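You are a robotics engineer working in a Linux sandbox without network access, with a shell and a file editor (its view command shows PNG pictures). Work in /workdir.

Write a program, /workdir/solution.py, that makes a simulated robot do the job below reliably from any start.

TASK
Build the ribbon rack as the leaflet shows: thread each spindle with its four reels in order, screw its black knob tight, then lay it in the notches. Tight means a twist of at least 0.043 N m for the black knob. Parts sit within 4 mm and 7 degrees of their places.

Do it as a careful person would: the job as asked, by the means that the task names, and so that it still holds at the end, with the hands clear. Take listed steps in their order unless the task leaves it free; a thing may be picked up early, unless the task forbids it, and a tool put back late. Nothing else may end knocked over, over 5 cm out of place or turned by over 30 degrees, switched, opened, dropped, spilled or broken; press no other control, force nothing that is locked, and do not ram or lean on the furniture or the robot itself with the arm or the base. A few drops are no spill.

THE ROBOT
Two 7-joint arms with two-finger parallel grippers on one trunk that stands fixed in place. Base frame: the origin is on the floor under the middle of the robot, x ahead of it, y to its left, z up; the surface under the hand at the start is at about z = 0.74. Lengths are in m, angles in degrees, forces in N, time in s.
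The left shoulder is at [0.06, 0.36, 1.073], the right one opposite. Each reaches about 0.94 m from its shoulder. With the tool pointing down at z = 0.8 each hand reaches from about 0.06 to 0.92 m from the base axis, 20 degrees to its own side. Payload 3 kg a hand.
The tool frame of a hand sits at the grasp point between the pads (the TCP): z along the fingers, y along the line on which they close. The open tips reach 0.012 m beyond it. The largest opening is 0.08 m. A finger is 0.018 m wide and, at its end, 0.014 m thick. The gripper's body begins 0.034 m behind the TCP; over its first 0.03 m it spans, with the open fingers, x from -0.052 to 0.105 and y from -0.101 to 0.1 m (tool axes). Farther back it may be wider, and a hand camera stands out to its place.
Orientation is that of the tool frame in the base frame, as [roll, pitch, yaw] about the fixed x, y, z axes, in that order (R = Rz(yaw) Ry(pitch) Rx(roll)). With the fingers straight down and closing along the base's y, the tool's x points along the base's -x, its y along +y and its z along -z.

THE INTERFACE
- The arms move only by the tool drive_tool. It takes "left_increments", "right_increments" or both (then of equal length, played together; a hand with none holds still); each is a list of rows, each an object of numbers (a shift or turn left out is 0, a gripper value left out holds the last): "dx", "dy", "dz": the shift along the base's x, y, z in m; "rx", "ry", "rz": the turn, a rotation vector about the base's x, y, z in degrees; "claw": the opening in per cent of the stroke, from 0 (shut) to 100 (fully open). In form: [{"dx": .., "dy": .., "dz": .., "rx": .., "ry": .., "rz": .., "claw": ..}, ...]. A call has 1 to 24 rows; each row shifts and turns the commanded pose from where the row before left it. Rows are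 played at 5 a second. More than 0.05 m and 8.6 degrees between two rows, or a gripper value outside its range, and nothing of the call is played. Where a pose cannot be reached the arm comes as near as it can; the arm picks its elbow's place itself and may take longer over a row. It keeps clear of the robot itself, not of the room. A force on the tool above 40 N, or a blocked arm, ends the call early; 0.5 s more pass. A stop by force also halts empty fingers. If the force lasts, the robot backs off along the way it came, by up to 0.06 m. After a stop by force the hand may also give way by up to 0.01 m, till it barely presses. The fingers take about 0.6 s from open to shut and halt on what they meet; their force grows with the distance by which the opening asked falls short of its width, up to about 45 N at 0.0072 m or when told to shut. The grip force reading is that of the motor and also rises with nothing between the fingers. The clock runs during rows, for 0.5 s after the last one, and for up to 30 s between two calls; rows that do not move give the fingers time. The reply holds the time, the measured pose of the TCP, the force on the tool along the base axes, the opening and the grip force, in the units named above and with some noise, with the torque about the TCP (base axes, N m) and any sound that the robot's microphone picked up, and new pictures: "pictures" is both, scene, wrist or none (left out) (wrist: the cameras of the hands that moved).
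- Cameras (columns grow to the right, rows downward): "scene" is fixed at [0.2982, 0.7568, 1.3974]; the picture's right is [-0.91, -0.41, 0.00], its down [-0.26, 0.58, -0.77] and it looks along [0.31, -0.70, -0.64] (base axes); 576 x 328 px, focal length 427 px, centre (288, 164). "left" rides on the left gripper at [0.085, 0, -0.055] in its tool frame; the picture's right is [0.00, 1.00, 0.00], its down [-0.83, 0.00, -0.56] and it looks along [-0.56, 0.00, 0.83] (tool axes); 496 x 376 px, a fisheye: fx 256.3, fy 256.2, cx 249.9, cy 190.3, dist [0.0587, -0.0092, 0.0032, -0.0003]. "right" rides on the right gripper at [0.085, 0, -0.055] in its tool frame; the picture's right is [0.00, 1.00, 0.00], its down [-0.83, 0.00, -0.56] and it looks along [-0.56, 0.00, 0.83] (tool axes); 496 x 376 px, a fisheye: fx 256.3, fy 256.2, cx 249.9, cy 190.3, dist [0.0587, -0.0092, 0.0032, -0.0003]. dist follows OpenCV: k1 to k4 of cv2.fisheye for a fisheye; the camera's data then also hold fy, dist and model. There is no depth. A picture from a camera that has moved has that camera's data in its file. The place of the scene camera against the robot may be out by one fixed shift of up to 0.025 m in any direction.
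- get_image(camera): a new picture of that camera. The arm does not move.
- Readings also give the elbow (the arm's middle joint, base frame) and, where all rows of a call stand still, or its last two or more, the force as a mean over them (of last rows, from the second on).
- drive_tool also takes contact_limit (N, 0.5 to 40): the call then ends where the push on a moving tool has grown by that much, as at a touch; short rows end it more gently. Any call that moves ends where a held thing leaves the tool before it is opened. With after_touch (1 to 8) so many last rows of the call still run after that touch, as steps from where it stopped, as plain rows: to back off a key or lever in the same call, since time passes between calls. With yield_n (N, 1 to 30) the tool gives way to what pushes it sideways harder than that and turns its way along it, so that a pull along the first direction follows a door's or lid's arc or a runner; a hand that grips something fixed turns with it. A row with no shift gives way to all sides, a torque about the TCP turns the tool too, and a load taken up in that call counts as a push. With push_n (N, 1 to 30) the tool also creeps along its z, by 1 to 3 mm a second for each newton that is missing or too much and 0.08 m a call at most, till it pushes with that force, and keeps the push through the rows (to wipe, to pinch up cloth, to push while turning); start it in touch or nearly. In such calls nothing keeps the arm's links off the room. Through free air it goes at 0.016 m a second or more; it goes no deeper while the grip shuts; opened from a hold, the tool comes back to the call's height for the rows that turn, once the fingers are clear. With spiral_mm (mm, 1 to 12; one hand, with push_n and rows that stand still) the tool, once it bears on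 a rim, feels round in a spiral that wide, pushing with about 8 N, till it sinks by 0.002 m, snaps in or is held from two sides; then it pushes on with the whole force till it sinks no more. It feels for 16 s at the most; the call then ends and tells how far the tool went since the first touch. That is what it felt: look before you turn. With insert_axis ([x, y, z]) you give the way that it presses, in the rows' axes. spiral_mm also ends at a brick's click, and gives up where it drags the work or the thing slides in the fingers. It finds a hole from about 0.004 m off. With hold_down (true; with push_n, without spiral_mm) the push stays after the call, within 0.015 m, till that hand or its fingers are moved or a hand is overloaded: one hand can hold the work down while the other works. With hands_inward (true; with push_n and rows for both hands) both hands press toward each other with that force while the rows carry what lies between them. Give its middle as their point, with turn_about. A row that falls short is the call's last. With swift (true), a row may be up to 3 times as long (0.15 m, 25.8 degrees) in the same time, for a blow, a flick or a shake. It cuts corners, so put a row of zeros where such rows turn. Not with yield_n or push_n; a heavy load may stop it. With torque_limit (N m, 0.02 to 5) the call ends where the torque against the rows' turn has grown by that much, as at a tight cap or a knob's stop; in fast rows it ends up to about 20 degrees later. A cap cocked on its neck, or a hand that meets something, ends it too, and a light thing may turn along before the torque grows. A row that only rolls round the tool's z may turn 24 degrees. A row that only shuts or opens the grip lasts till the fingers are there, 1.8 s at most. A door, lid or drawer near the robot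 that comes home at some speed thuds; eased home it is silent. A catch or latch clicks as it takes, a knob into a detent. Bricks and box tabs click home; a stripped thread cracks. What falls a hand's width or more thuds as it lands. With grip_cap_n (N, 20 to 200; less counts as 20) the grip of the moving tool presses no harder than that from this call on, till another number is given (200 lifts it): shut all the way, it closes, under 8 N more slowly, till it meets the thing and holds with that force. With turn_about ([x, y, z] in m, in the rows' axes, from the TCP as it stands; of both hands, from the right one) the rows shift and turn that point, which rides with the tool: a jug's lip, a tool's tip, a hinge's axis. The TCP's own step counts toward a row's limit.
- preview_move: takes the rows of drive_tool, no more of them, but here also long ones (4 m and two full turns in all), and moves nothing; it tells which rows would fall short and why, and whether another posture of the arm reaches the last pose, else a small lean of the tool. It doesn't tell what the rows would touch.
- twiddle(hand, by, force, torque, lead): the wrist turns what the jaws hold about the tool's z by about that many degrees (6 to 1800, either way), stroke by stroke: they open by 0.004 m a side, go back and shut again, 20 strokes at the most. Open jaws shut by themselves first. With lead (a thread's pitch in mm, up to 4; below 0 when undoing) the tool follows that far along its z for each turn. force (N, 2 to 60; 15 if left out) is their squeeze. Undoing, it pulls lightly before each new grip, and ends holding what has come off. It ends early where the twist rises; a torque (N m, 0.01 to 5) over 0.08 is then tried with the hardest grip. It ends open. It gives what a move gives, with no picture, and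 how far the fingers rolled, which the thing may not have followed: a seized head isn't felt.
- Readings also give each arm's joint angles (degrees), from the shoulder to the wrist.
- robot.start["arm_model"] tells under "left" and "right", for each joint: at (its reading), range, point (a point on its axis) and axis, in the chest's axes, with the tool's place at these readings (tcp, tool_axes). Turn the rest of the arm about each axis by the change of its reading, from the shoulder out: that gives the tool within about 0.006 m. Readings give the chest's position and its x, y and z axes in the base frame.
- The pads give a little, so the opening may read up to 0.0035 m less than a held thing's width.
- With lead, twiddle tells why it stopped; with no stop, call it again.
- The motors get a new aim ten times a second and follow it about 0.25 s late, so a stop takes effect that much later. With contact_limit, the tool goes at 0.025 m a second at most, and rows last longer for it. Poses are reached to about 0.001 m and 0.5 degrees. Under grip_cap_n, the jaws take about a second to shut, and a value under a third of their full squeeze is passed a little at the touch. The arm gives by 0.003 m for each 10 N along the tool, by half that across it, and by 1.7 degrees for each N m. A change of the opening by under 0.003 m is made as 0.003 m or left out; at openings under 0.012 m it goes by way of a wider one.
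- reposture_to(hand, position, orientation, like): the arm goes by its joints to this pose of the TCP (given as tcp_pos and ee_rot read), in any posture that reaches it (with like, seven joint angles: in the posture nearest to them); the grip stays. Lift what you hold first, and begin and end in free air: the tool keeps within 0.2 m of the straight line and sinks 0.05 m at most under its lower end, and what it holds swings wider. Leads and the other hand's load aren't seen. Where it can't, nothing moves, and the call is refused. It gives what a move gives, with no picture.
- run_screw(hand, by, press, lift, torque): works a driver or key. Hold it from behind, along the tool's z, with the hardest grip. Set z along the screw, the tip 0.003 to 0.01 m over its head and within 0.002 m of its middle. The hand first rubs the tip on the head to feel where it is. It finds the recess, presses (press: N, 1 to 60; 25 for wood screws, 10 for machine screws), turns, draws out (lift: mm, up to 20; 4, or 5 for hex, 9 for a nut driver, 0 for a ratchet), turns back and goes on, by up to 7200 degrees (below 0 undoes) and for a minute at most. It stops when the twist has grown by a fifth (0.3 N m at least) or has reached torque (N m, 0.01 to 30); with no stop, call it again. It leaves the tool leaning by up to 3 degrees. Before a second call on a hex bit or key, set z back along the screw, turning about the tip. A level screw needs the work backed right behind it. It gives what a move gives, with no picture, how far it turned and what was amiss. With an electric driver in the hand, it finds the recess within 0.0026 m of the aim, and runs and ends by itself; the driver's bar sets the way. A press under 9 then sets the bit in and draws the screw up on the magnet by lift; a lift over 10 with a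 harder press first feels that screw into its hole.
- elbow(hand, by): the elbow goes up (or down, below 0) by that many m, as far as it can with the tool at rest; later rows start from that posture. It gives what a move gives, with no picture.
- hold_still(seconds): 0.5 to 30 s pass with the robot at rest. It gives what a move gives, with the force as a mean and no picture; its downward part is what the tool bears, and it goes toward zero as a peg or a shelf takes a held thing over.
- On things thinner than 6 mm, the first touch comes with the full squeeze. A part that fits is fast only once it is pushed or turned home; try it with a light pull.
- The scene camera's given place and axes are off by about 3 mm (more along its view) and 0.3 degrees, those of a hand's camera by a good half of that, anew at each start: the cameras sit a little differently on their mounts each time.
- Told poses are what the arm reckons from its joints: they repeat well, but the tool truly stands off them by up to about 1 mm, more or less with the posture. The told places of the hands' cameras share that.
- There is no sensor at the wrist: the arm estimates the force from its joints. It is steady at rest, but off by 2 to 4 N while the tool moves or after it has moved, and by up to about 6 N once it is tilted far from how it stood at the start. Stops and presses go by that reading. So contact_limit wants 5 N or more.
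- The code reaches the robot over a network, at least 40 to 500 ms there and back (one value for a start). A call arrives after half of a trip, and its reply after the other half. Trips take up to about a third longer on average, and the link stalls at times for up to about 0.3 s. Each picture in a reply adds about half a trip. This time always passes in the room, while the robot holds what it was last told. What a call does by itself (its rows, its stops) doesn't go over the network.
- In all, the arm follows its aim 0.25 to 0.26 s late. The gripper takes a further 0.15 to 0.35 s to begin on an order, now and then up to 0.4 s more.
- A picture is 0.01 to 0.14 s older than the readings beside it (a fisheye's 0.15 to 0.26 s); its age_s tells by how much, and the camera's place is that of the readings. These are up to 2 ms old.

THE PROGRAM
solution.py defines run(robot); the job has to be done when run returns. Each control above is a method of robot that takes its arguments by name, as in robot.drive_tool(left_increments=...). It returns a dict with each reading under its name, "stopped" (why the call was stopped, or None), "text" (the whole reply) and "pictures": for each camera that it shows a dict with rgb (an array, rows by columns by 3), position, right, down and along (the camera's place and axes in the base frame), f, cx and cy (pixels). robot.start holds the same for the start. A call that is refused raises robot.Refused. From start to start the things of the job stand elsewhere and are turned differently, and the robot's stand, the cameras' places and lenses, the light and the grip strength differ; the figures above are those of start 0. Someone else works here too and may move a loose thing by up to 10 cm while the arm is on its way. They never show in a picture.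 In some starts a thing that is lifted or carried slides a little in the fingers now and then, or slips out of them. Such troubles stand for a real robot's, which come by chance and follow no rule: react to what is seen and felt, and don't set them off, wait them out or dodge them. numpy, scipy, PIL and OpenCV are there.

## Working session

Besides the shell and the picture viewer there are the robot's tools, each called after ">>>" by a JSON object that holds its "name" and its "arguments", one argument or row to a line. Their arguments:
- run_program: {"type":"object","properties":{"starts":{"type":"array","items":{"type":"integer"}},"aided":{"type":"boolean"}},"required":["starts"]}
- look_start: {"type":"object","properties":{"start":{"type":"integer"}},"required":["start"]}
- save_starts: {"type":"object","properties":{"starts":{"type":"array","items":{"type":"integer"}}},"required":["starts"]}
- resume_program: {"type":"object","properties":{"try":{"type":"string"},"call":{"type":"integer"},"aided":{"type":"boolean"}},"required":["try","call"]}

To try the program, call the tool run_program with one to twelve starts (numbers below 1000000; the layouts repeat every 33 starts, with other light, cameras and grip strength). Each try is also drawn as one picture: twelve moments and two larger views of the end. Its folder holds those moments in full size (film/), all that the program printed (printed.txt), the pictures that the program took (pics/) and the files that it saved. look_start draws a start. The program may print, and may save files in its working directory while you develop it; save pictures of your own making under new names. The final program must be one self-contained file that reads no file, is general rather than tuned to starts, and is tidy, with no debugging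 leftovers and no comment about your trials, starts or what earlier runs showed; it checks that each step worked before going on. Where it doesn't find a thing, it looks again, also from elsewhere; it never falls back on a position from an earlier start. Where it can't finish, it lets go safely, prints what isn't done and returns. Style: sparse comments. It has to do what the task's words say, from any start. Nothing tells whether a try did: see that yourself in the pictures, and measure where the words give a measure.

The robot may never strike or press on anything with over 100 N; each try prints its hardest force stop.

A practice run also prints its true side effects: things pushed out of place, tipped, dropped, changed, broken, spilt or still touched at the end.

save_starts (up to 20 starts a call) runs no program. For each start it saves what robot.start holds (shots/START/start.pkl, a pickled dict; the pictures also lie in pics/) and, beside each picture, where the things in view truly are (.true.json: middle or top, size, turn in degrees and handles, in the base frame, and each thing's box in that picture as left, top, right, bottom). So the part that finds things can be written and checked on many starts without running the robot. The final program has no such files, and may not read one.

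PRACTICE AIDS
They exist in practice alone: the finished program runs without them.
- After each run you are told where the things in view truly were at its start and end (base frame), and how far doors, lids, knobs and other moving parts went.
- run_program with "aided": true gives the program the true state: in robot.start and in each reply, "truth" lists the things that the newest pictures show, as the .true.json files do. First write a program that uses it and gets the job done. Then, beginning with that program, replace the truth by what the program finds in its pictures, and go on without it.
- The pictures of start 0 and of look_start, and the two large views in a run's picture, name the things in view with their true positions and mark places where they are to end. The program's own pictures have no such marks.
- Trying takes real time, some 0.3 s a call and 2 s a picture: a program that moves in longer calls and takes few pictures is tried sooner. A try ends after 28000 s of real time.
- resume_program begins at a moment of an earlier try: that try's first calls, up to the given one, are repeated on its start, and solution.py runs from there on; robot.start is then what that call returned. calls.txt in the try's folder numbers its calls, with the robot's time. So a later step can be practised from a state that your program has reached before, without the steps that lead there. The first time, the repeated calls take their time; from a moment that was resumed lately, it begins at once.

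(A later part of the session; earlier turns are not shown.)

```bash
cd /workdir && ls && cat build.py && wc -l src/*.py && cat src/a_geometry.py src/b_parts.py
```

```text
an1.py
build.py
cam.py
col1.py
core0.py
dev.py
ex1.py
ex10.py
ex11.py
ex2.py
ex3.py
ex4.py
ex5.py
ex6.py
ex7.py
ex8.py
ex9.py
exlib.py
hooks.py
layouts.py
lf.py
m1.py
mounts13.pkl
o1.txt
o2.txt
pics
runs
sheet.py
shots
solution.py
src
start0
t1.py
t2.py
t3.py
t4.py
t5.py
t6.py
t7.py
t8.py
t9.py
truthlib.py
v
import sys,glob
parts=sorted(glob.glob('/workdir/src/[a-z]_*.py'))
extra=[a for a in sys.argv[1:]]
open('/workdir/solution.py','w').write(''.join(open(f).read() for f in parts+extra))
  117 src/a_geometry.py
   59 src/b_parts.py
  179 src/c_vision.py
   92 src/d_search.py
  143 src/e_arm.py
   98 src/f_plan.py
  247 src/g_job.py
  935 total
"""Builds the ribbon rack: two cheeks in the base, two threaded spindles in the notches."""
import itertools

import cv2
import numpy as np
from scipy.optimize import least_squares
from scipy.spatial import ConvexHull, cKDTree
from scipy.spatial.transform import Rotation

TABLE = 0.74
X, Y, UP = np.eye(3)
FLAT = np.array([1., 1., 0.])
norm = np.linalg.norm


# ---------------------------------------------------------------- geometry

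def rot(vector):
    return Rotation.from_rotvec(vector, degrees=True).as_matrix()


def rotvec(R):
    return Rotation.from_matrix(R).as_rotvec(degrees=True)


def unit(v):
    return v / np.maximum(norm(v, axis=-1, keepdims=True), 1e-12)


def heading(angle):
    a = np.radians(angle)
    return np.stack([np.cos(a), np.sin(a), 0 * a], -1)


def bearing(v):
    return np.degrees(np.arctan2(v[..., 1], v[..., 0]))


def wrap(angle):
    return (angle + 180) % 360 - 180


def pose(p=(0, 0, 0), R=np.eye(3)):
    T = np.eye(4)
    T[:3, :3], T[:3, 3] = R, p
    return T


def inv(T):
    return pose(-T[:3, 3] @ T[:3, :3], T[:3, :3].T)


def apply(T, points):
    return points @ T[:3, :3].T + T[:3, 3]


def raised(T, by):
    return pose(UP * by) @ T


def apart(A, B):
    return norm(A[:3, 3] - B[:3, 3])


def nudge(change):
    return pose(change[:3], rot(change[3:6]))


class Piece:
    """A convex solid of one tint; parts are lists of pieces."""

    def __init__(self, tint, points):
        hull = ConvexHull(points)
        self.tint = tint
        self.points = hull.points[hull.vertices]
        self.planes = np.unique(hull.equations.round(7), axis=0)
        self.centre = self.points.mean(0)
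        self.radius = norm(self.points - self.centre, axis=1).max()
        a, b = hull.points[hull.simplices], hull.points[np.roll(hull.simplices, 1, 1)]
        cloud = np.linspace(a, b, int(self.radius / .004) + 2).reshape(-1, 3)
        self.cloud = cloud[np.unique(np.rint(cloud / min(.007 + self.radius / 20, .02)), axis=0, return_index=True)[1]]

    def entry(self, origin, rays):
        """How far each ray runs before it enters the piece."""
        depth = np.full(len(rays), np.inf)
        to = self.centre - origin
        close = to @ to - np.maximum(rays @ to, 0) ** 2 < self.radius ** 2
        if close.any():
            slope = rays[close] @ self.planes[:, :3].T + 1e-12
            t = -(self.planes[:, :3] @ origin + self.planes[:, 3]) / slope
            near, far = np.where(slope < 0, t, -np.inf).max(1), np.where(slope > 0, t, np.inf).min(1)
            depth[close] = np.where((near < far) & (near > 0), near, np.inf)
        return depth


def turned(tint, *profile):
    """A round piece from (radius, height) pairs in mm."""
    ring = heading(np.arange(0, 360, 12)) * 1.0036
    return Piece(tint, np.vstack([ring * r + UP * z for r, z in profile]) / 1000)


def box(tint, xs, ys, zs):
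    return Piece(tint, np.array(list(itertools.product(xs, ys, zs))) / 1000)


def plate(tint, xs, *corners):
    """A flat piece from (y, z) corners in mm."""
    return Piece(tint, np.array([(x, y, z) for x in xs for y, z in corners]) / 1000)


def slab(tint, half_x, half_y, corner, zs):
    arc = heading(np.arange(0, 91, 30))[:, :2] * corner + [half_x - corner, half_y - corner]
    return Piece(tint, np.array([(i * x, j * y, z) for x, y in arc for i in (1, -1) for j in (1, -1) for z in zs]) / 1000)


def moved(pieces, T):
    return [Piece(p.tint, apply(T, p.points)) for p in pieces]


# ---------------------------------------------------------------- the parts

# log colour against the table top: (brightness, red - green, green - blue) and the spread of each
TINTS = {
    'table': ((-.05, 0, 0), (.3, .055, .06)),
    'white': ((.2, 0, 0), (.3, .07, .07)),
    'black': ((-1.15, .01, -.06), (.3, .09, .1)),
    'wood': ((-.25, .17, .24), (.4, .07, .09)),
    'brown': ((-1.15, .31, .25), (.4, .08, .1)),
    'red': ((-.85, 1.05, -.08), (.5, .22, .14)),
    'orange': ((-.55, .62, .7), (.5, .13, .17)),
    'yellow': ((-.35, .16, 1.05), (.5, .11, .25)),
    'green': ((-.75, -.56, .62), (.5, .16, .17)),
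    'teal': ((-.65, -.95, -.03), (.5, .25, .13)),
    'blue': ((-.65, -.4, -.65), (.5, .15, .17)),
    'purple': ((-.55, .36, -.68), (.5, .12, .15)),
    'pink': ((-.15, .54, -.29), (.45, .13, .11)),
}
TINT_INDEX = {name: i for i, name in enumerate(TINTS)}
TINT_MEAN, TINT_SPREAD = np.array(list(TINTS.values()), np.float32).transpose(1, 0, 2)

# from the leaflet, head to knob: the front spindle (ruler side), then the back one
ORDER = (('red', 'orange', 'yellow', 'green'), ('teal', 'blue', 'purple', 'pink'))
REELS = ORDER[0] + ORDER[1]

REEL, COLLAR, SHOULDER, TIP, MIDDLE = .024, .029, .129, .134, .079  # a reel's height; heights on a spindle
SLOT, NOTCH, BASE_TOP, TAB, AXLE = .059, .034, .014, .008, .0555  # on the base
LEAFLET_LEAN = .577


def cheek_shape():
    faces = (-4.5, 4.5)
    pieces = [plate('brown', faces, (-60, 8), (60, 8), (60, 46), (-60, 46)),
              plate('brown', faces, (-34, 0), (34, 0), (35, 8), (-35, 8)),
              plate('brown', faces, (-27.3, 46), (27.3, 46), (27.3, 62), (23.5, 70), (-23.5, 70), (-27.3, 62))]
    for s in (1, -1):
        pieces.append(plate('brown', faces, (40.7 * s, 46), (60 * s, 46), (60 * s, 58), (52 * s, 70), (44.5 * s, 70), (40.7 * s, 62)))
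    return pieces


SHAPES = {
    'base': [slab('wood', 84.1, 81.1, 8, (13.9, 14)), slab('brown', 85, 82, 9, (0, 13)),
             box('brown', (53.5, 64.5), (-36, 36), (13.9, 14.05)), box('brown', (-53.5, -64.5), (-36, 36), (13.9, 14.05)),
             box('yellow', (-76, 76), (-77, -65), (13.9, 14.05))],
    'block': [slab('wood', 50, 55, 6, (0, 15.5))],
    'leaflet': [Piece('table', [(x + z * LEAFLET_LEAN, y, z) for x in (-.005, .01) for y in (-.235, .235) for z in (0, .27)])],
    'cheek': cheek_shape(),
    'spindle': [turned('wood', (17, 0), (18, 1), (18, 12.4), (17, 13.4)), turned('wood', (11, 25.5), (11, 29)),
                turned('wood', (4.9, 13), (4.9, 128.3)), turned('yellow', (2.7, 128.3), (2.7, 133.5))],
    'knob': [turned('black', (14.7, 17), (14.7, 29), (12.9, 31)), turned('black', (5.6, 3), (5.6, 17)), turned('black', (11, 0), (11, 3))],
    **{tint: [turned(tint, (24, 1.2), (24.9, 24)), turned('white', (12, -.05), (12, 24.05))] for tint in REELS},
}

# the gripper in its tool frame; the finger is the one on +y, shut
PALM = [box('table', (-24, 24), (-101, 101), (-34, -110)), box('table', (-53, -30), (-20, 20), (-42, -85))]
FINGER = [box('black', (-9.5, 9.5), (0, 14), (-9, 12)), plate('table', (-10, 10), (0, -8), (14, -4), (27, -22), (27, -34), (8, -34))]
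CAMERA = pose((.085, 0, -.055), np.array([[0, -.8266, -.5628], [1, 0, 0], [0, -.5628, .8266]]))
```

```bash
cd /workdir && cat src/c_vision.py src/d_search.py
```

```text
# ---------------------------------------------------------------- vision

def log_colour(rgb):
    r, g, b = np.moveaxis(np.log(rgb + 4), -1, 0)
    return np.stack([(r + g + b) / 3, r - g, g - b], -1)


def cast(origin, rays, scene):
    """Depth and tint of the first hit of each ray in a list of (pieces, pose); the tint is -1 for none."""
    depth, tint = np.full(len(rays), np.inf), np.full(len(rays), -1)
    for pieces, T in scene:
        o, d = apply(inv(T), origin), rays @ T[:3, :3]
        for piece in pieces:
            t = piece.entry(o, d)
            tint[t < depth] = TINT_INDEX[piece.tint]
            depth = np.minimum(depth, t)
    return depth, tint


class Camera:
    """A hand's fisheye: its mount, the error of its arm's readings and the table's colour in it."""

    def __init__(self):
        self.mount, self.offset = CAMERA, np.zeros(3)
        self.table = None


class View:
    def __init__(self, camera, picture, told, width, held=()):
        self.camera, self.told, self.width = camera, told, width
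        self.rgb = np.float32(picture['rgb'])
        self.size = np.array(self.rgb.shape[1::-1])
        self.focal, self.centre = np.array([picture['f'], picture['fy']]), np.array([picture['cx'], picture['cy']]) - .5
        self.lens = np.r_[np.array(picture['dist'])[::-1], 1]
        grid = np.stack(np.meshgrid(*(np.arange(2, n, 4) for n in self.size)), -1)
        rays = self.rays(grid.reshape(-1, 2))
        hidden = np.isfinite(cast(self.origin, rays, self.hand + list(held))[0]).reshape(grid.shape[:2])
        self.free = cv2.dilate(np.uint8(hidden), np.ones((3, 3))) == 0
        self.table = self.table_colour(rays[self.free.ravel()], self.rgb[2::4, 2::4][self.free])

    def table_colour(self, rays, rgb):
        spot = self.origin + rays * ((self.origin[2] - TABLE) / np.maximum(-rays[:, 2], 1e-3))[:, None]
        colour = log_colour(rgb[(abs(spot[:, 0] - .69) < .19) & (abs(spot[:, 1]) < .6)])
        if self.camera.table is None:
            self.camera.table = np.median(colour, 0)
        grey = colour[norm(colour[:, 1:] - self.camera.table[1:], axis=1) < .1]
        if len(grey) > 200:
            self.camera.table = np.r_[np.percentile(grey[:, 0], 60), self.camera.table[1:]]
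        return np.float32(self.camera.table)

    @property
    def tool(self):
        return pose(self.camera.offset) @ self.told

    @property
    def hand(self):
        return [(PALM, self.tool)] + [(FINGER, self.tool @ pose(Y * s * self.width / 2, np.diag([s, s, 1]))) for s in (1, -1)]

    @property
    def place(self):
        return self.tool @ self.camera.mount

    @property
    def origin(self):
        return self.place[:3, 3]

    def project(self, points):
        q = apply(inv(self.place), points)
        r = np.hypot(q[..., 0], q[..., 1]) + 1e-12
        t = np.minimum(np.arctan2(r, q[..., 2]), 1.6)
        return self.centre + self.focal * q[..., :2] * (t * np.polyval(self.lens, t * t) / r)[..., None]

    def rays(self, pixels):
        q = (pixels - self.centre) / self.focal
        t = r = norm(q, axis=-1, keepdims=True) + 1e-12
        for _ in range(5):
            t = r / np.polyval(self.lens, t * t)
        return np.concatenate([q * np.sin(t) / r, np.cos(t)], -1) @ self.place[:3, :3].T

    def shows(self, pixels):
        return (abs(pixels - self.size / 2) < self.size / 2 - 4).all(-1) & (norm(pixels - self.centre, axis=-1) < 285)

    def likeness(self, rgb):
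        """The share of each tint in each colour."""
        colour = log_colour(rgb) - self.table
        miss = sum(((colour[..., i, None] - TINT_MEAN[:, i]) / TINT_SPREAD[:, i]) ** 2 for i in range(3))
        weight = (1 + miss / 6) ** -4.5
        return weight / weight.sum(-1, keepdims=True)

    def outline(self, pieces, T, others):
        """Points on the visible outline of a part, their normals in the picture and the tints inside and outside."""
        eye = apply(inv(T), self.origin)
        found = []
        for piece in pieces:
            along = unit(piece.centre - eye)
            right = unit(np.cross(along, [.3, .5, .81]))
            d = piece.points - eye
            flat = d @ np.array([right, np.cross(along, right)]).T / np.maximum(d @ along, 1e-4)[:, None]
            loop = piece.points[cv2.convexHull(np.float32(flat), returnPoints=False)[:, 0]]
            edges = np.roll(loop, -1, 0) - loop
            pixels = self.project(apply(T, loop))
            ends = np.cumsum(np.r_[0, norm(np.roll(pixels, -1, 0) - pixels, axis=1) + 1e-9])
            at = np.interp(np.arange(1, ends[-1], max(2.5, ends[-1] / 120)), ends, np.arange(len(ends)))
            i = np.minimum(at.astype(int), len(loop) - 1)
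            found.append(np.c_[loop[i] + edges[i] * (at - i)[:, None], unit(edges[i]), np.full(len(i), TINT_INDEX[piece.tint])])
        found = np.vstack(found)
        points, inner = found[:, :3], found[:, 6].astype(int)
        pixels = self.project(apply(T, points))
        normals = unit(self.project(apply(T, points + 1e-4 * found[:, 3:6])) - pixels)[:, ::-1] * [1, -1]
        probes = pixels + normals * np.array([-.8, .8, 2.5])[:, None, None]
        rays = self.rays(probes.reshape(-1, 2))
        depth, tint = (a.reshape(3, -1) for a in cast(self.origin, rays, [(pieces, T)] + others))
        hand = cast(self.origin, rays, self.hand)[0].reshape(3, -1)
        own = norm(points - eye, axis=1)
        keep = (tint[0] == inner) & (tint[1] != inner) & (tint[2] != inner) & self.shows(pixels)
        keep &= (depth[1:].min(0) > own * .96) & (hand.min(0) > own + .025) & (depth[0] > own * .88)
        return points[keep], normals[keep], inner[keep], tint[1, keep]

    def edges(self, pixels, normals, inner, reach):
        """Where along each normal the inner tint ends, in pixels, and how plainly."""
        steps = np.arange(-reach - 3, reach + 4)
        path = np.float32(pixels[:, None] + normals[:, None] * steps[:, None])
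        across = np.float32(normals[:, None, ::-1] * [1, -1])
        rgb = sum(cv2.remap(self.rgb, path + k * across, None, cv2.INTER_LINEAR, borderMode=cv2.BORDER_REPLICATE) for k in (-1, 0, 1)) / 3
        n = np.arange(len(pixels))
        like = self.likeness(rgb)
        like[..., 1] += like[..., 0]
        like = like[n, :, inner]
        colour = log_colour(rgb) * [.6, 1, 1]
        plain = np.maximum(like[:, :-6] + like[:, 1:-5] - like[:, 5:-1] - like[:, 6:], 0) / 2
        slope = norm(colour[:, 4:-2] - colour[:, 2:-4], axis=-1)
        best = np.argmax((plain + .02) * slope / (1 + (steps[3:-3] / (reach + 1)) ** 2), 1)
        window = rgb[n[:, None], best[:, None] + np.arange(7)]
        middle = window.mean(1, keepdims=True) + 4
        linear = (window / middle) @ np.array([[.2, 1, 0], [.2, -1, 1], [.2, 0, -1]])
        drops = -np.diff(linear, axis=1)
        drops = np.maximum((drops * drops[:, 1:5].sum(1, keepdims=True)).sum(-1), 0)
        drops = np.maximum(drops - .3 * drops.max(1, keepdims=True), 1e-12)
        return best - reach + drops @ np.arange(-2.5, 3) / drops.sum(1), plain[n, best]


def fit(pieces, T, views, slack, frame=None, others=(), reaches=(9, 5, 3, 3)):
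    """Lays a part's outline on the pictures. slack: how far it may shift (m) and turn (degrees) in the frame's axes.
    Gives the pose, the share of the outline that was found and the number of its points in sight."""
    frame = pose(T[:3, 3]) if frame is None else frame
    slack, local = np.array(slack, float), inv(frame) @ T
    free = np.flatnonzero(slack)
    state, quality = np.zeros(6), 0.

    def placed(s):
        return frame @ nudge(s * slack) @ local

    for reach in reaches:
        marks = []
        for view in views:
            points, normals, inner, _ = view.outline(pieces, placed(state), list(others))
            if len(points):
                pixels = view.project(apply(placed(state), points))
                shift, plain = view.edges(pixels, normals, inner, reach)
                marks.append((view, points, normals, (pixels * normals).sum(1) + shift, plain))
        if not marks:
            return T, 0., 0

        def misses(s):
            moved_to = placed(s)
            return np.concatenate([(v.project(apply(moved_to, p)) * n).sum(1) - at for v, p, n, at, _ in marks])

        trust = np.minimum(np.concatenate([m[4] for m in marks]) / .4, 1)
        miss = misses(state)
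        J = np.array([(misses(state + np.eye(6)[i] * .01) - miss) / .01 for i in free]).T.reshape(len(miss), -1)
        step = np.zeros(len(free))
        for scale in np.geomspace(reach, reach / 5, 6):
            w = trust / (1 + ((miss + J @ step) / scale) ** 2) ** 2
            step = -np.linalg.solve(J.T * w @ J + np.eye(len(free)) * 3, J.T @ (w * miss) + state[free] * 3)
        state[free] += step
        quality = (trust / (1 + ((miss + J @ step) / 1.3) ** 4)).sum() / (len(miss) + 5)
    return placed(state), quality, len(miss)


class Votes:
    """How many of the views see each tint through each cell above the table."""
    CELL = .004
    LEVELS = TABLE + np.array([.012, .026, .044, .066, .095, .125])

    def __init__(self, views):
        self.xs, self.ys = np.arange(.42, 1.04, self.CELL), np.arange(-.66, .68, self.CELL)
        cells = np.stack(np.meshgrid(self.LEVELS, self.ys, self.xs, indexing='ij')[::-1], -1)
        total, weight = 0, 0
        for view in views:
            pixels = view.project(cells)
            u, v = np.moveaxis(np.clip(pixels + .5, 0, view.size - 1).astype(int), -1, 0)
            w = np.float32(view.shows(pixels) * view.free[v // 4, u // 4] * (.25 / norm(cells - view.origin, axis=-1)) ** 3)
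            total = total + view.likeness(cv2.GaussianBlur(view.rgb, (0, 0), .7))[v, u] * w[..., None]
            weight = weight + w
        self.share = total / (weight[..., None] + .1)

    def pattern(self, pieces, rest):
        """The votes that a part would get, less their mean, by (level, tint)."""
        corners = apply(rest, np.vstack([p.points for p in pieces]))
        n = int(norm(corners[:, :2], axis=1).max() / self.CELL) + 5
        span = np.arange(-n, n + 1) * self.CELL
        eyes = heading(np.arange(0, 360, 45)) * np.array([.08, .2] * 4)[:, None] + UP * (TABLE + .32)
        kernels = {}
        for level in np.flatnonzero(self.LEVELS < corners[:, 2].max() + .006):
            cells = np.stack(np.meshgrid(span, span, self.LEVELS[level]), -1).reshape(-1, 3)
            seen = np.array([cast(eye, unit(cells - eye), [(pieces, rest)])[1] for eye in eyes]).reshape(-1, len(span), len(span))
            near = cv2.dilate(np.uint8((seen >= 0).mean(0) > .45), cv2.getStructuringElement(cv2.MORPH_ELLIPSE, (9, 9))) > 0
            for tint in np.unique(seen[seen > TINT_INDEX['white']]):
                share = (seen == tint).mean(0)
                if share.max() > .45:
                    kernels[level, tint] = np.float32((share - share[near].mean()) * near)
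        return kernels

    def peaks(self, pieces, rest, yaws, count=4):
        """The likeliest poses of a part that rests so, with their scores."""
        kernels = self.pattern(pieces, rest)
        power = {key: (k * k).sum() for key, k in kernels.items()}
        scores = np.zeros((len(yaws), len(self.ys), len(self.xs)), np.float32)
        for (level, tint), kernel in kernels.items():
            share, middle = np.ascontiguousarray(self.share[level, ..., tint]), len(kernel) // 2
            for i, yaw in enumerate(yaws):
                turned_kernel = cv2.warpAffine(kernel, cv2.getRotationMatrix2D((middle, middle), -float(yaw), 1), kernel.shape)
                scores[i] += cv2.filter2D(share, -1, turned_kernel) / power[level, tint] ** .5
        best = scores.max(0) / sum(p ** .5 for p in power.values())
        rows, cols = np.nonzero((best == cv2.dilate(best, np.ones((7, 7)))) & (best > .2))
        order = np.argsort(-best[rows, cols])[:count]
        return [(best[r, c], pose((self.xs[c], self.ys[r], 0), rot(UP * yaws[scores[:, r, c].argmax()])) @ rest)
                for r, c in zip(rows[order], cols[order])]

    def leaflet(self):
        """The pose of the leaflet's foot: the leaning plane on which the views agree about printed colours."""
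        printed = (self.share[..., TINT_INDEX['black']:] ** 2).sum(-1)
        level, along = np.meshgrid(np.arange(1, len(self.LEVELS)), np.arange(-.18, .181, .008))
        back = (self.LEVELS[level] - TABLE) * LEAFLET_LEAN
        feet = np.stack(np.meshgrid(np.arange(.86, .97, self.CELL), np.arange(-.3, .4, .01)), -1).reshape(-1, 1, 1, 2)
        best = 0, None
        for yaw in range(-24, 25, 2):
            spots = feet + np.stack([back, along], -1) @ rot(UP * yaw)[:2, :2].T
            col, line = np.moveaxis(np.rint((spots - [self.xs[0], self.ys[0]]) / self.CELL).astype(int), -1, 0)
            score = printed[level, line, np.minimum(col, len(self.xs) - 1)].mean((1, 2))
            if score.max() > best[0]:
                best = score.max(), pose((*feet[score.argmax()].ravel(), TABLE), rot(UP * yaw))
        return best[1]


def calibrate(views, reels):
    """Fits each camera's mount and each arm's offset so that all views agree on the reels' white rings."""
    cameras, marks = list(dict.fromkeys(view.camera for view in views)), []
    for view in views:
        seen = []
        for i, (pieces, T, others) in enumerate(reels):
            T, quality, _ = fit(pieces, T, [view], (.01, .01, 0, 0, 0, 0), others=others, reaches=(7, 4))
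            if quality > .4:
                T, quality, _ = fit(pieces[1:], T, [view], (.01, .01, 0, 0, 0, 0), others=others + [(pieces[:1], T)], reaches=(2, 2))
                if quality > .65:
                    seen.append([i, *view.project(apply(T, UP * REEL))])
        if seen:
            marks.append((view, np.array(seen)))
    tops = np.array([apply(T, UP * REEL) for _, T, _ in reels])
    spread = np.array([.003] * 3 + [.4] * 3 + [.0007, .0007, .001])
    size = len(cameras) * len(spread)

    def misses(x):
        for camera, change in zip(cameras, x[:size].reshape(len(cameras), -1) * spread):
            camera.mount, camera.offset = CAMERA @ nudge(change), change[6:]
        points = tops + x[size:].reshape(-1, 2) @ np.eye(2, 3) * .01
        return np.concatenate([(v.project(points[m[:, 0].astype(int)]) - m[:, 1:]).ravel() / .3 for v, m in marks] + [x])

    misses(least_squares(misses, np.zeros(size + 2 * len(reels)), loss='soft_l1').x)
```

```bash
cd /workdir && cat src/e_arm.py src/f_plan.py
```

```text
# ---------------------------------------------------------------- the arms

class Trouble(Exception):
    pass


DOWN = np.diag([-1., 1., -1.])


def attitude(yaw, lean=(0, 0)):
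    """Fingers down, the camera looking toward yaw, the fingers then leant toward (x, y) in degrees."""
    return rot([lean[1], -lean[0], 0]) @ rot(UP * yaw) @ DOWN


def yaw_and_lean(R):
    z = R[:, 2]
    lean = unit(z[:2]) * np.degrees(np.arctan2(norm(z[:2]), -z[2]))
    return bearing((attitude(0, lean).T @ R)[:, 0] * [1, -1, 1]), lean


def row(shift=(0, 0, 0), turn=(0, 0, 0)):
    return dict(zip(('dx', 'dy', 'dz', 'rx', 'ry', 'rz'), map(float, [*shift, *turn])))


def claw(width):
    return {'claw': float(np.clip(width / .0008, 0, 100))}


class Arm:
    def __init__(self, robot, readings, name):
        self.robot, self.readings, self.name = robot, readings, name
        self.side = 1 if name == 'left' else -1
        self.shoulder = readings['chest position'] + readings['arm_model'][name]['point'][0] @ np.array(readings['chest axes'])
        self.home = pose((.42, .58 * self.side, 1.), attitude(0))
        self.camera = Camera()
        self.load = self.grasp = None  # the thing held, and its pose in the tool's frame

    def read(self, key):
        return np.array(self.readings[f'{self.name}_{key}'])

    @property
    def told(self):
        return pose(self.read('tcp_pos'), Rotation.from_euler('xyz', self.read('ee_rot'), degrees=True).as_matrix())

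    @property
    def tool(self):
        return pose(self.camera.offset) @ self.told

    @property
    def width(self):
        return float(self.read('gripper_width'))

    def links(self, poses):
        """With the elbow up: the wrist's middle from the shoulder, the forearm's axis and the way from wrist to flange."""
        z = poses[..., :3, 2]
        flange = poses[..., :3, 3] - .207 * z - self.shoulder
        forearm = unit(flange * FLAT)
        for _ in range(3):
            out = unit(forearm - z * (forearm * z).sum(-1, keepdims=True))
            wrist = flange - .088 * out
            span = norm(wrist, axis=-1)
            dip = np.arccos(np.clip((span ** 2 + .0476) / (.7856 * span), -1, 1)) + .2116 - np.arcsin(wrist[..., 2] / span)
            forearm = unit(wrist * FLAT) * np.cos(dip)[..., None] - UP * np.sin(dip)[..., None]
        return wrist, forearm, out

    def posture(self, poses):
        """How far the arm is stretched, and the wrist's three angles, the last from mid range."""
        x, z = poses[..., :3, 0], poses[..., :3, 2]
        wrist, forearm, out = self.links(poses)
        twist = np.arccos(np.clip((unit(np.cross(forearm, z)) * unit(np.cross(UP, wrist))).sum(-1), -1, 1))
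        bend = np.arccos(np.clip((forearm * z).sum(-1), -1, 1))
        roll = np.arctan2((np.cross(out, x) * z).sum(-1), -(out * x).sum(-1))
        return norm(wrist, axis=-1), np.degrees(twist), np.degrees(bend), wrap(np.degrees(roll) * self.side + 45)

    def strain(self, poses):
        """How awkward each pose is; infinite where it is out of reach."""
        stretch, twist, bend, roll = self.posture(poses)
        cost = np.maximum(stretch - .69, 0) * 60 + (twist / 60) ** 2 * 15 / (bend + 1) + (roll / 150) ** 6 + abs(roll) * .001
        return np.where((stretch < .716) & (twist < 95) & (bend > 6 + twist / 5) & (abs(roll) < 152), cost, np.inf)

    def between(self, start, goal, step=.04):
        """Poses on the straight way to a goal, turning the way that keeps the wrist in its range."""
        ends = []
        for T in (start, goal):
            yaw, lean = yaw_and_lean(T[:3, :3])
            near = bearing(T[:3, 3] - self.shoulder) + (self.posture(T)[3] - 45) * self.side
            ends.append(np.r_[T[:3, 3], near + wrap(yaw - near), lean])
        change = ends[1] - ends[0]
        count = int(max(norm(change[:3]) / step, (abs(change[3]) + norm(change[4:])) / 8)) + 1
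        return [pose(s[:3], attitude(s[3], s[4:])) for s in np.linspace(*ends, count + 1)[1:]]

    def drive(self, rows, **options):
        for i in range(0, len(rows), 24):
            reply = self.robot.drive_tool(**{f'{self.name}_increments': rows[i:i + 24]}, **options)
            self.readings.update(reply)
            if self.load:
                self.load.T = self.tool @ self.grasp
                if self.width < self.load.girth - .004:
                    raise Trouble(f'the {self.load.name} slipped out')
            if reply['stopped']:
                return reply['stopped']

    def rows(self, goals, step=.04):
        rows, now = [], self.tool
        for goal in goals:
            for T in self.between(now, goal, step):
                rows.append(row(T[:3, 3] - now[:3, 3], rotvec(T[:3, :3] @ now[:3, :3].T)))
                now = T
            rows.append(row())
        return rows

    def miss(self, goal):
        """The distance from a pose, a degree counting as a millimetre."""
        return max(norm(goal[:3, 3] - self.tool[:3, 3]), norm(rotvec(goal[:3, :3] @ self.tool[:3, :3].T)) / 1000)

    def move(self, *goals, within=.004, step=.04, width=None):
        for _ in range(4):
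            rows = self.rows(goals, step)
            rows[-1].update(claw(width) if width else {})
            stopped = self.drive(rows)
            if stopped:
                raise Trouble(f'the {self.name} arm stopped: {stopped}')
            goals = goals[-1:]
            if self.miss(goals[0]) < within:
                return
        if self.miss(goals[0]) > max(within, .0015):
            raise Trouble(f'the {self.name} arm fell short')

    def feel(self, goal, force=7):
        """Goes slowly toward a pose until it touches; gives the way that was left."""
        self.drive(self.rows([goal], .01), contact_limit=force)
        return norm(goal[:3, 3] - self.tool[:3, 3])

    def grip(self, width):
        self.drive([claw(width)])

    def look(self):
        self.drive([row()])
        reply = self.robot.get_image(camera=self.name)
        self.readings.update(reply)
        return View(self.camera, reply['pictures'][self.name], self.told, self.width, [self.load.body] if self.load else [])


# ---------------------------------------------------------------- things and plans

def grip_at(height, angle, turn=0, shift=0):
    """A tool pose in a part's frame: on its axis, the fingers swung by angle from the top about their closing line."""
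    return pose(R=rot(UP * turn)) @ pose((shift, 0, height), rot(Y * angle) @ DOWN)


ANGLES = (0, 10, -10, 20, -20, 30, 38, 45, -35, -45, -55)
ROUND = np.array([pose(R=rot(UP * a)) for a in range(0, 360, 10)])
SIDE_GRIPS = [grip_at(COLLAR + 2 * REEL, 90, shift=.006) @ pose(R=rot(UP * a)) for a in (0, 180)]
TOP_GRIP = grip_at(SHOULDER + .027, 0)


class Thing:
    def __init__(self, kind, T):
        self.kind, self.T = kind, T
        self.name = kind + ' reel' * (kind in REELS)
        self.core, self.extras = SHAPES[kind], []
        self.loose, self.lost = kind not in ('base', 'block', 'leaflet'), False
        self.turns, self.tilts = ROUND, [0]  # the poses that look alike, and the ways it can rest
        if kind == 'cheek':
            self.girth, self.turns, self.tilts = .009, ROUND[::18], [90]
            self.grips = [grip_at(.058, a, 90, s) for a in ANGLES[:6] for s in (0, .014, -.014)]
        elif kind == 'spindle':
            self.girth, self.tilts = .01, [0, 96.3]
            self.grips = [grip_at(.11, a) for a in ANGLES]
        elif kind == 'knob':
            self.girth, self.tilts = .029, [0, 90, 180]
            self.grips = [grip_at(.025, a) for a in ANGLES]
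        elif kind in REELS:
            self.girth, self.tilts = .049, [0, 90]
            self.turns = np.vstack([ROUND, pose(UP * REEL, rot(Y * 180)) @ ROUND])
            self.grips = [grip_at(.02, a) for a in ANGLES]

    @property
    def body(self):
        return self.core + self.extras, self.T

    @property
    def cloud(self):
        return apply(self.T, np.vstack([p.cloud for p in self.core + self.extras]))

    @property
    def opening(self):
        return self.girth + .021

    @property
    def upright(self):
        return abs(self.T[2, 2]) > .97

    def resting(self, tilt):
        T = pose(R=rot(Y * tilt))
        corners = apply(T, np.vstack([p.points for p in self.core + self.extras]))
        return pose(UP * (TABLE - corners[:, 2].min()) - (corners.min(0) + corners.max(0)) * FLAT / 2) @ T


# boxes round the hand by their corners, for y > 0; the first two ride with the finger
HAND = np.array([[(-10.5, 0, -5), (10.5, 15, 12)], [(-10.5, 0, -34), (10.5, 27, -5)], [(-24, 0, -50), (24, 102, -34)],
                 [(-33, 0, -110), (33, 102, -50)], [(-54, 0, -110), (0, 21, -42)], [(30, 0, -110), (113, 18, -44)],
                 [(-55, 0, -260), (55, 55, -110)]]) / 1000


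def room(arm, poses, width, points):
    """The gap between the hand, with its wrist and its load, and the points or the table, at each pose."""
    boxes = HAND.copy()
    boxes[:2, :, 1] += width / 2
    corners = np.array([(x, s * y, z) for b in boxes for x in b[:, 0] for y in b[:, 1] for z in b[:, 2] for s in (1, -1)])
    gap = (poses[:, 2, :3] @ corners.T).min(1) + poses[:, 2, 3] - TABLE + .01
    if arm.load:
        cloud = apply(inv(arm.tool), arm.load.cloud)
        boxes = np.vstack([boxes, [[cloud.min(0) * [1, 0, 1], cloud.max(0)]]])
    wrist, forearm, _ = arm.links(poses)
    for k, T in enumerate(poses):
        near = points[norm(points - T[:3, 3], axis=1) < .17 + .25 * norm(T[:2, 2])]
        if len(near):
            local = apply(inv(T), near)[:, None]
            local[..., 1] = abs(local[..., 1])
            outside = np.maximum(np.maximum(boxes[:, 0] - local, local - boxes[:, 1]), 0)
            limb = arm.shoulder + wrist[k] - forearm[k] * np.array([0, .08, .16])[:, None]
            gap[k] = min(gap[k], (outside ** 2).sum(-1).min() ** .5, norm(near[:, None] - limb, axis=-1).min() - .075)
    return gap


def cheapest(arm, poses, width, points, bound=np.inf):
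    """The cost and index of the best pose for the hand to come down to."""
    lean = np.degrees(np.arccos(np.clip(-poses[:, 2, 2], -1, 1)))
    costs = np.where(lean < 57, arm.strain(poses) + (lean / 25) ** 2 + lean / 50, np.inf)
    best = bound, None
    for k in np.argsort(costs):
        if costs[k] >= best[0]:
            break
        way = np.array([raised(poses[k], h) for h in ((0, .025, .05, .08) if lean[k] > 5 else (0,))])
        gap = room(arm, way, width, points).min()
        if gap > .005:
            best = min(best, (costs[k] + (max(.025 - gap, 0) / .01) ** 2, k), key=lambda b: b[0])
    return best if best[1] is not None else (np.inf, None)
```

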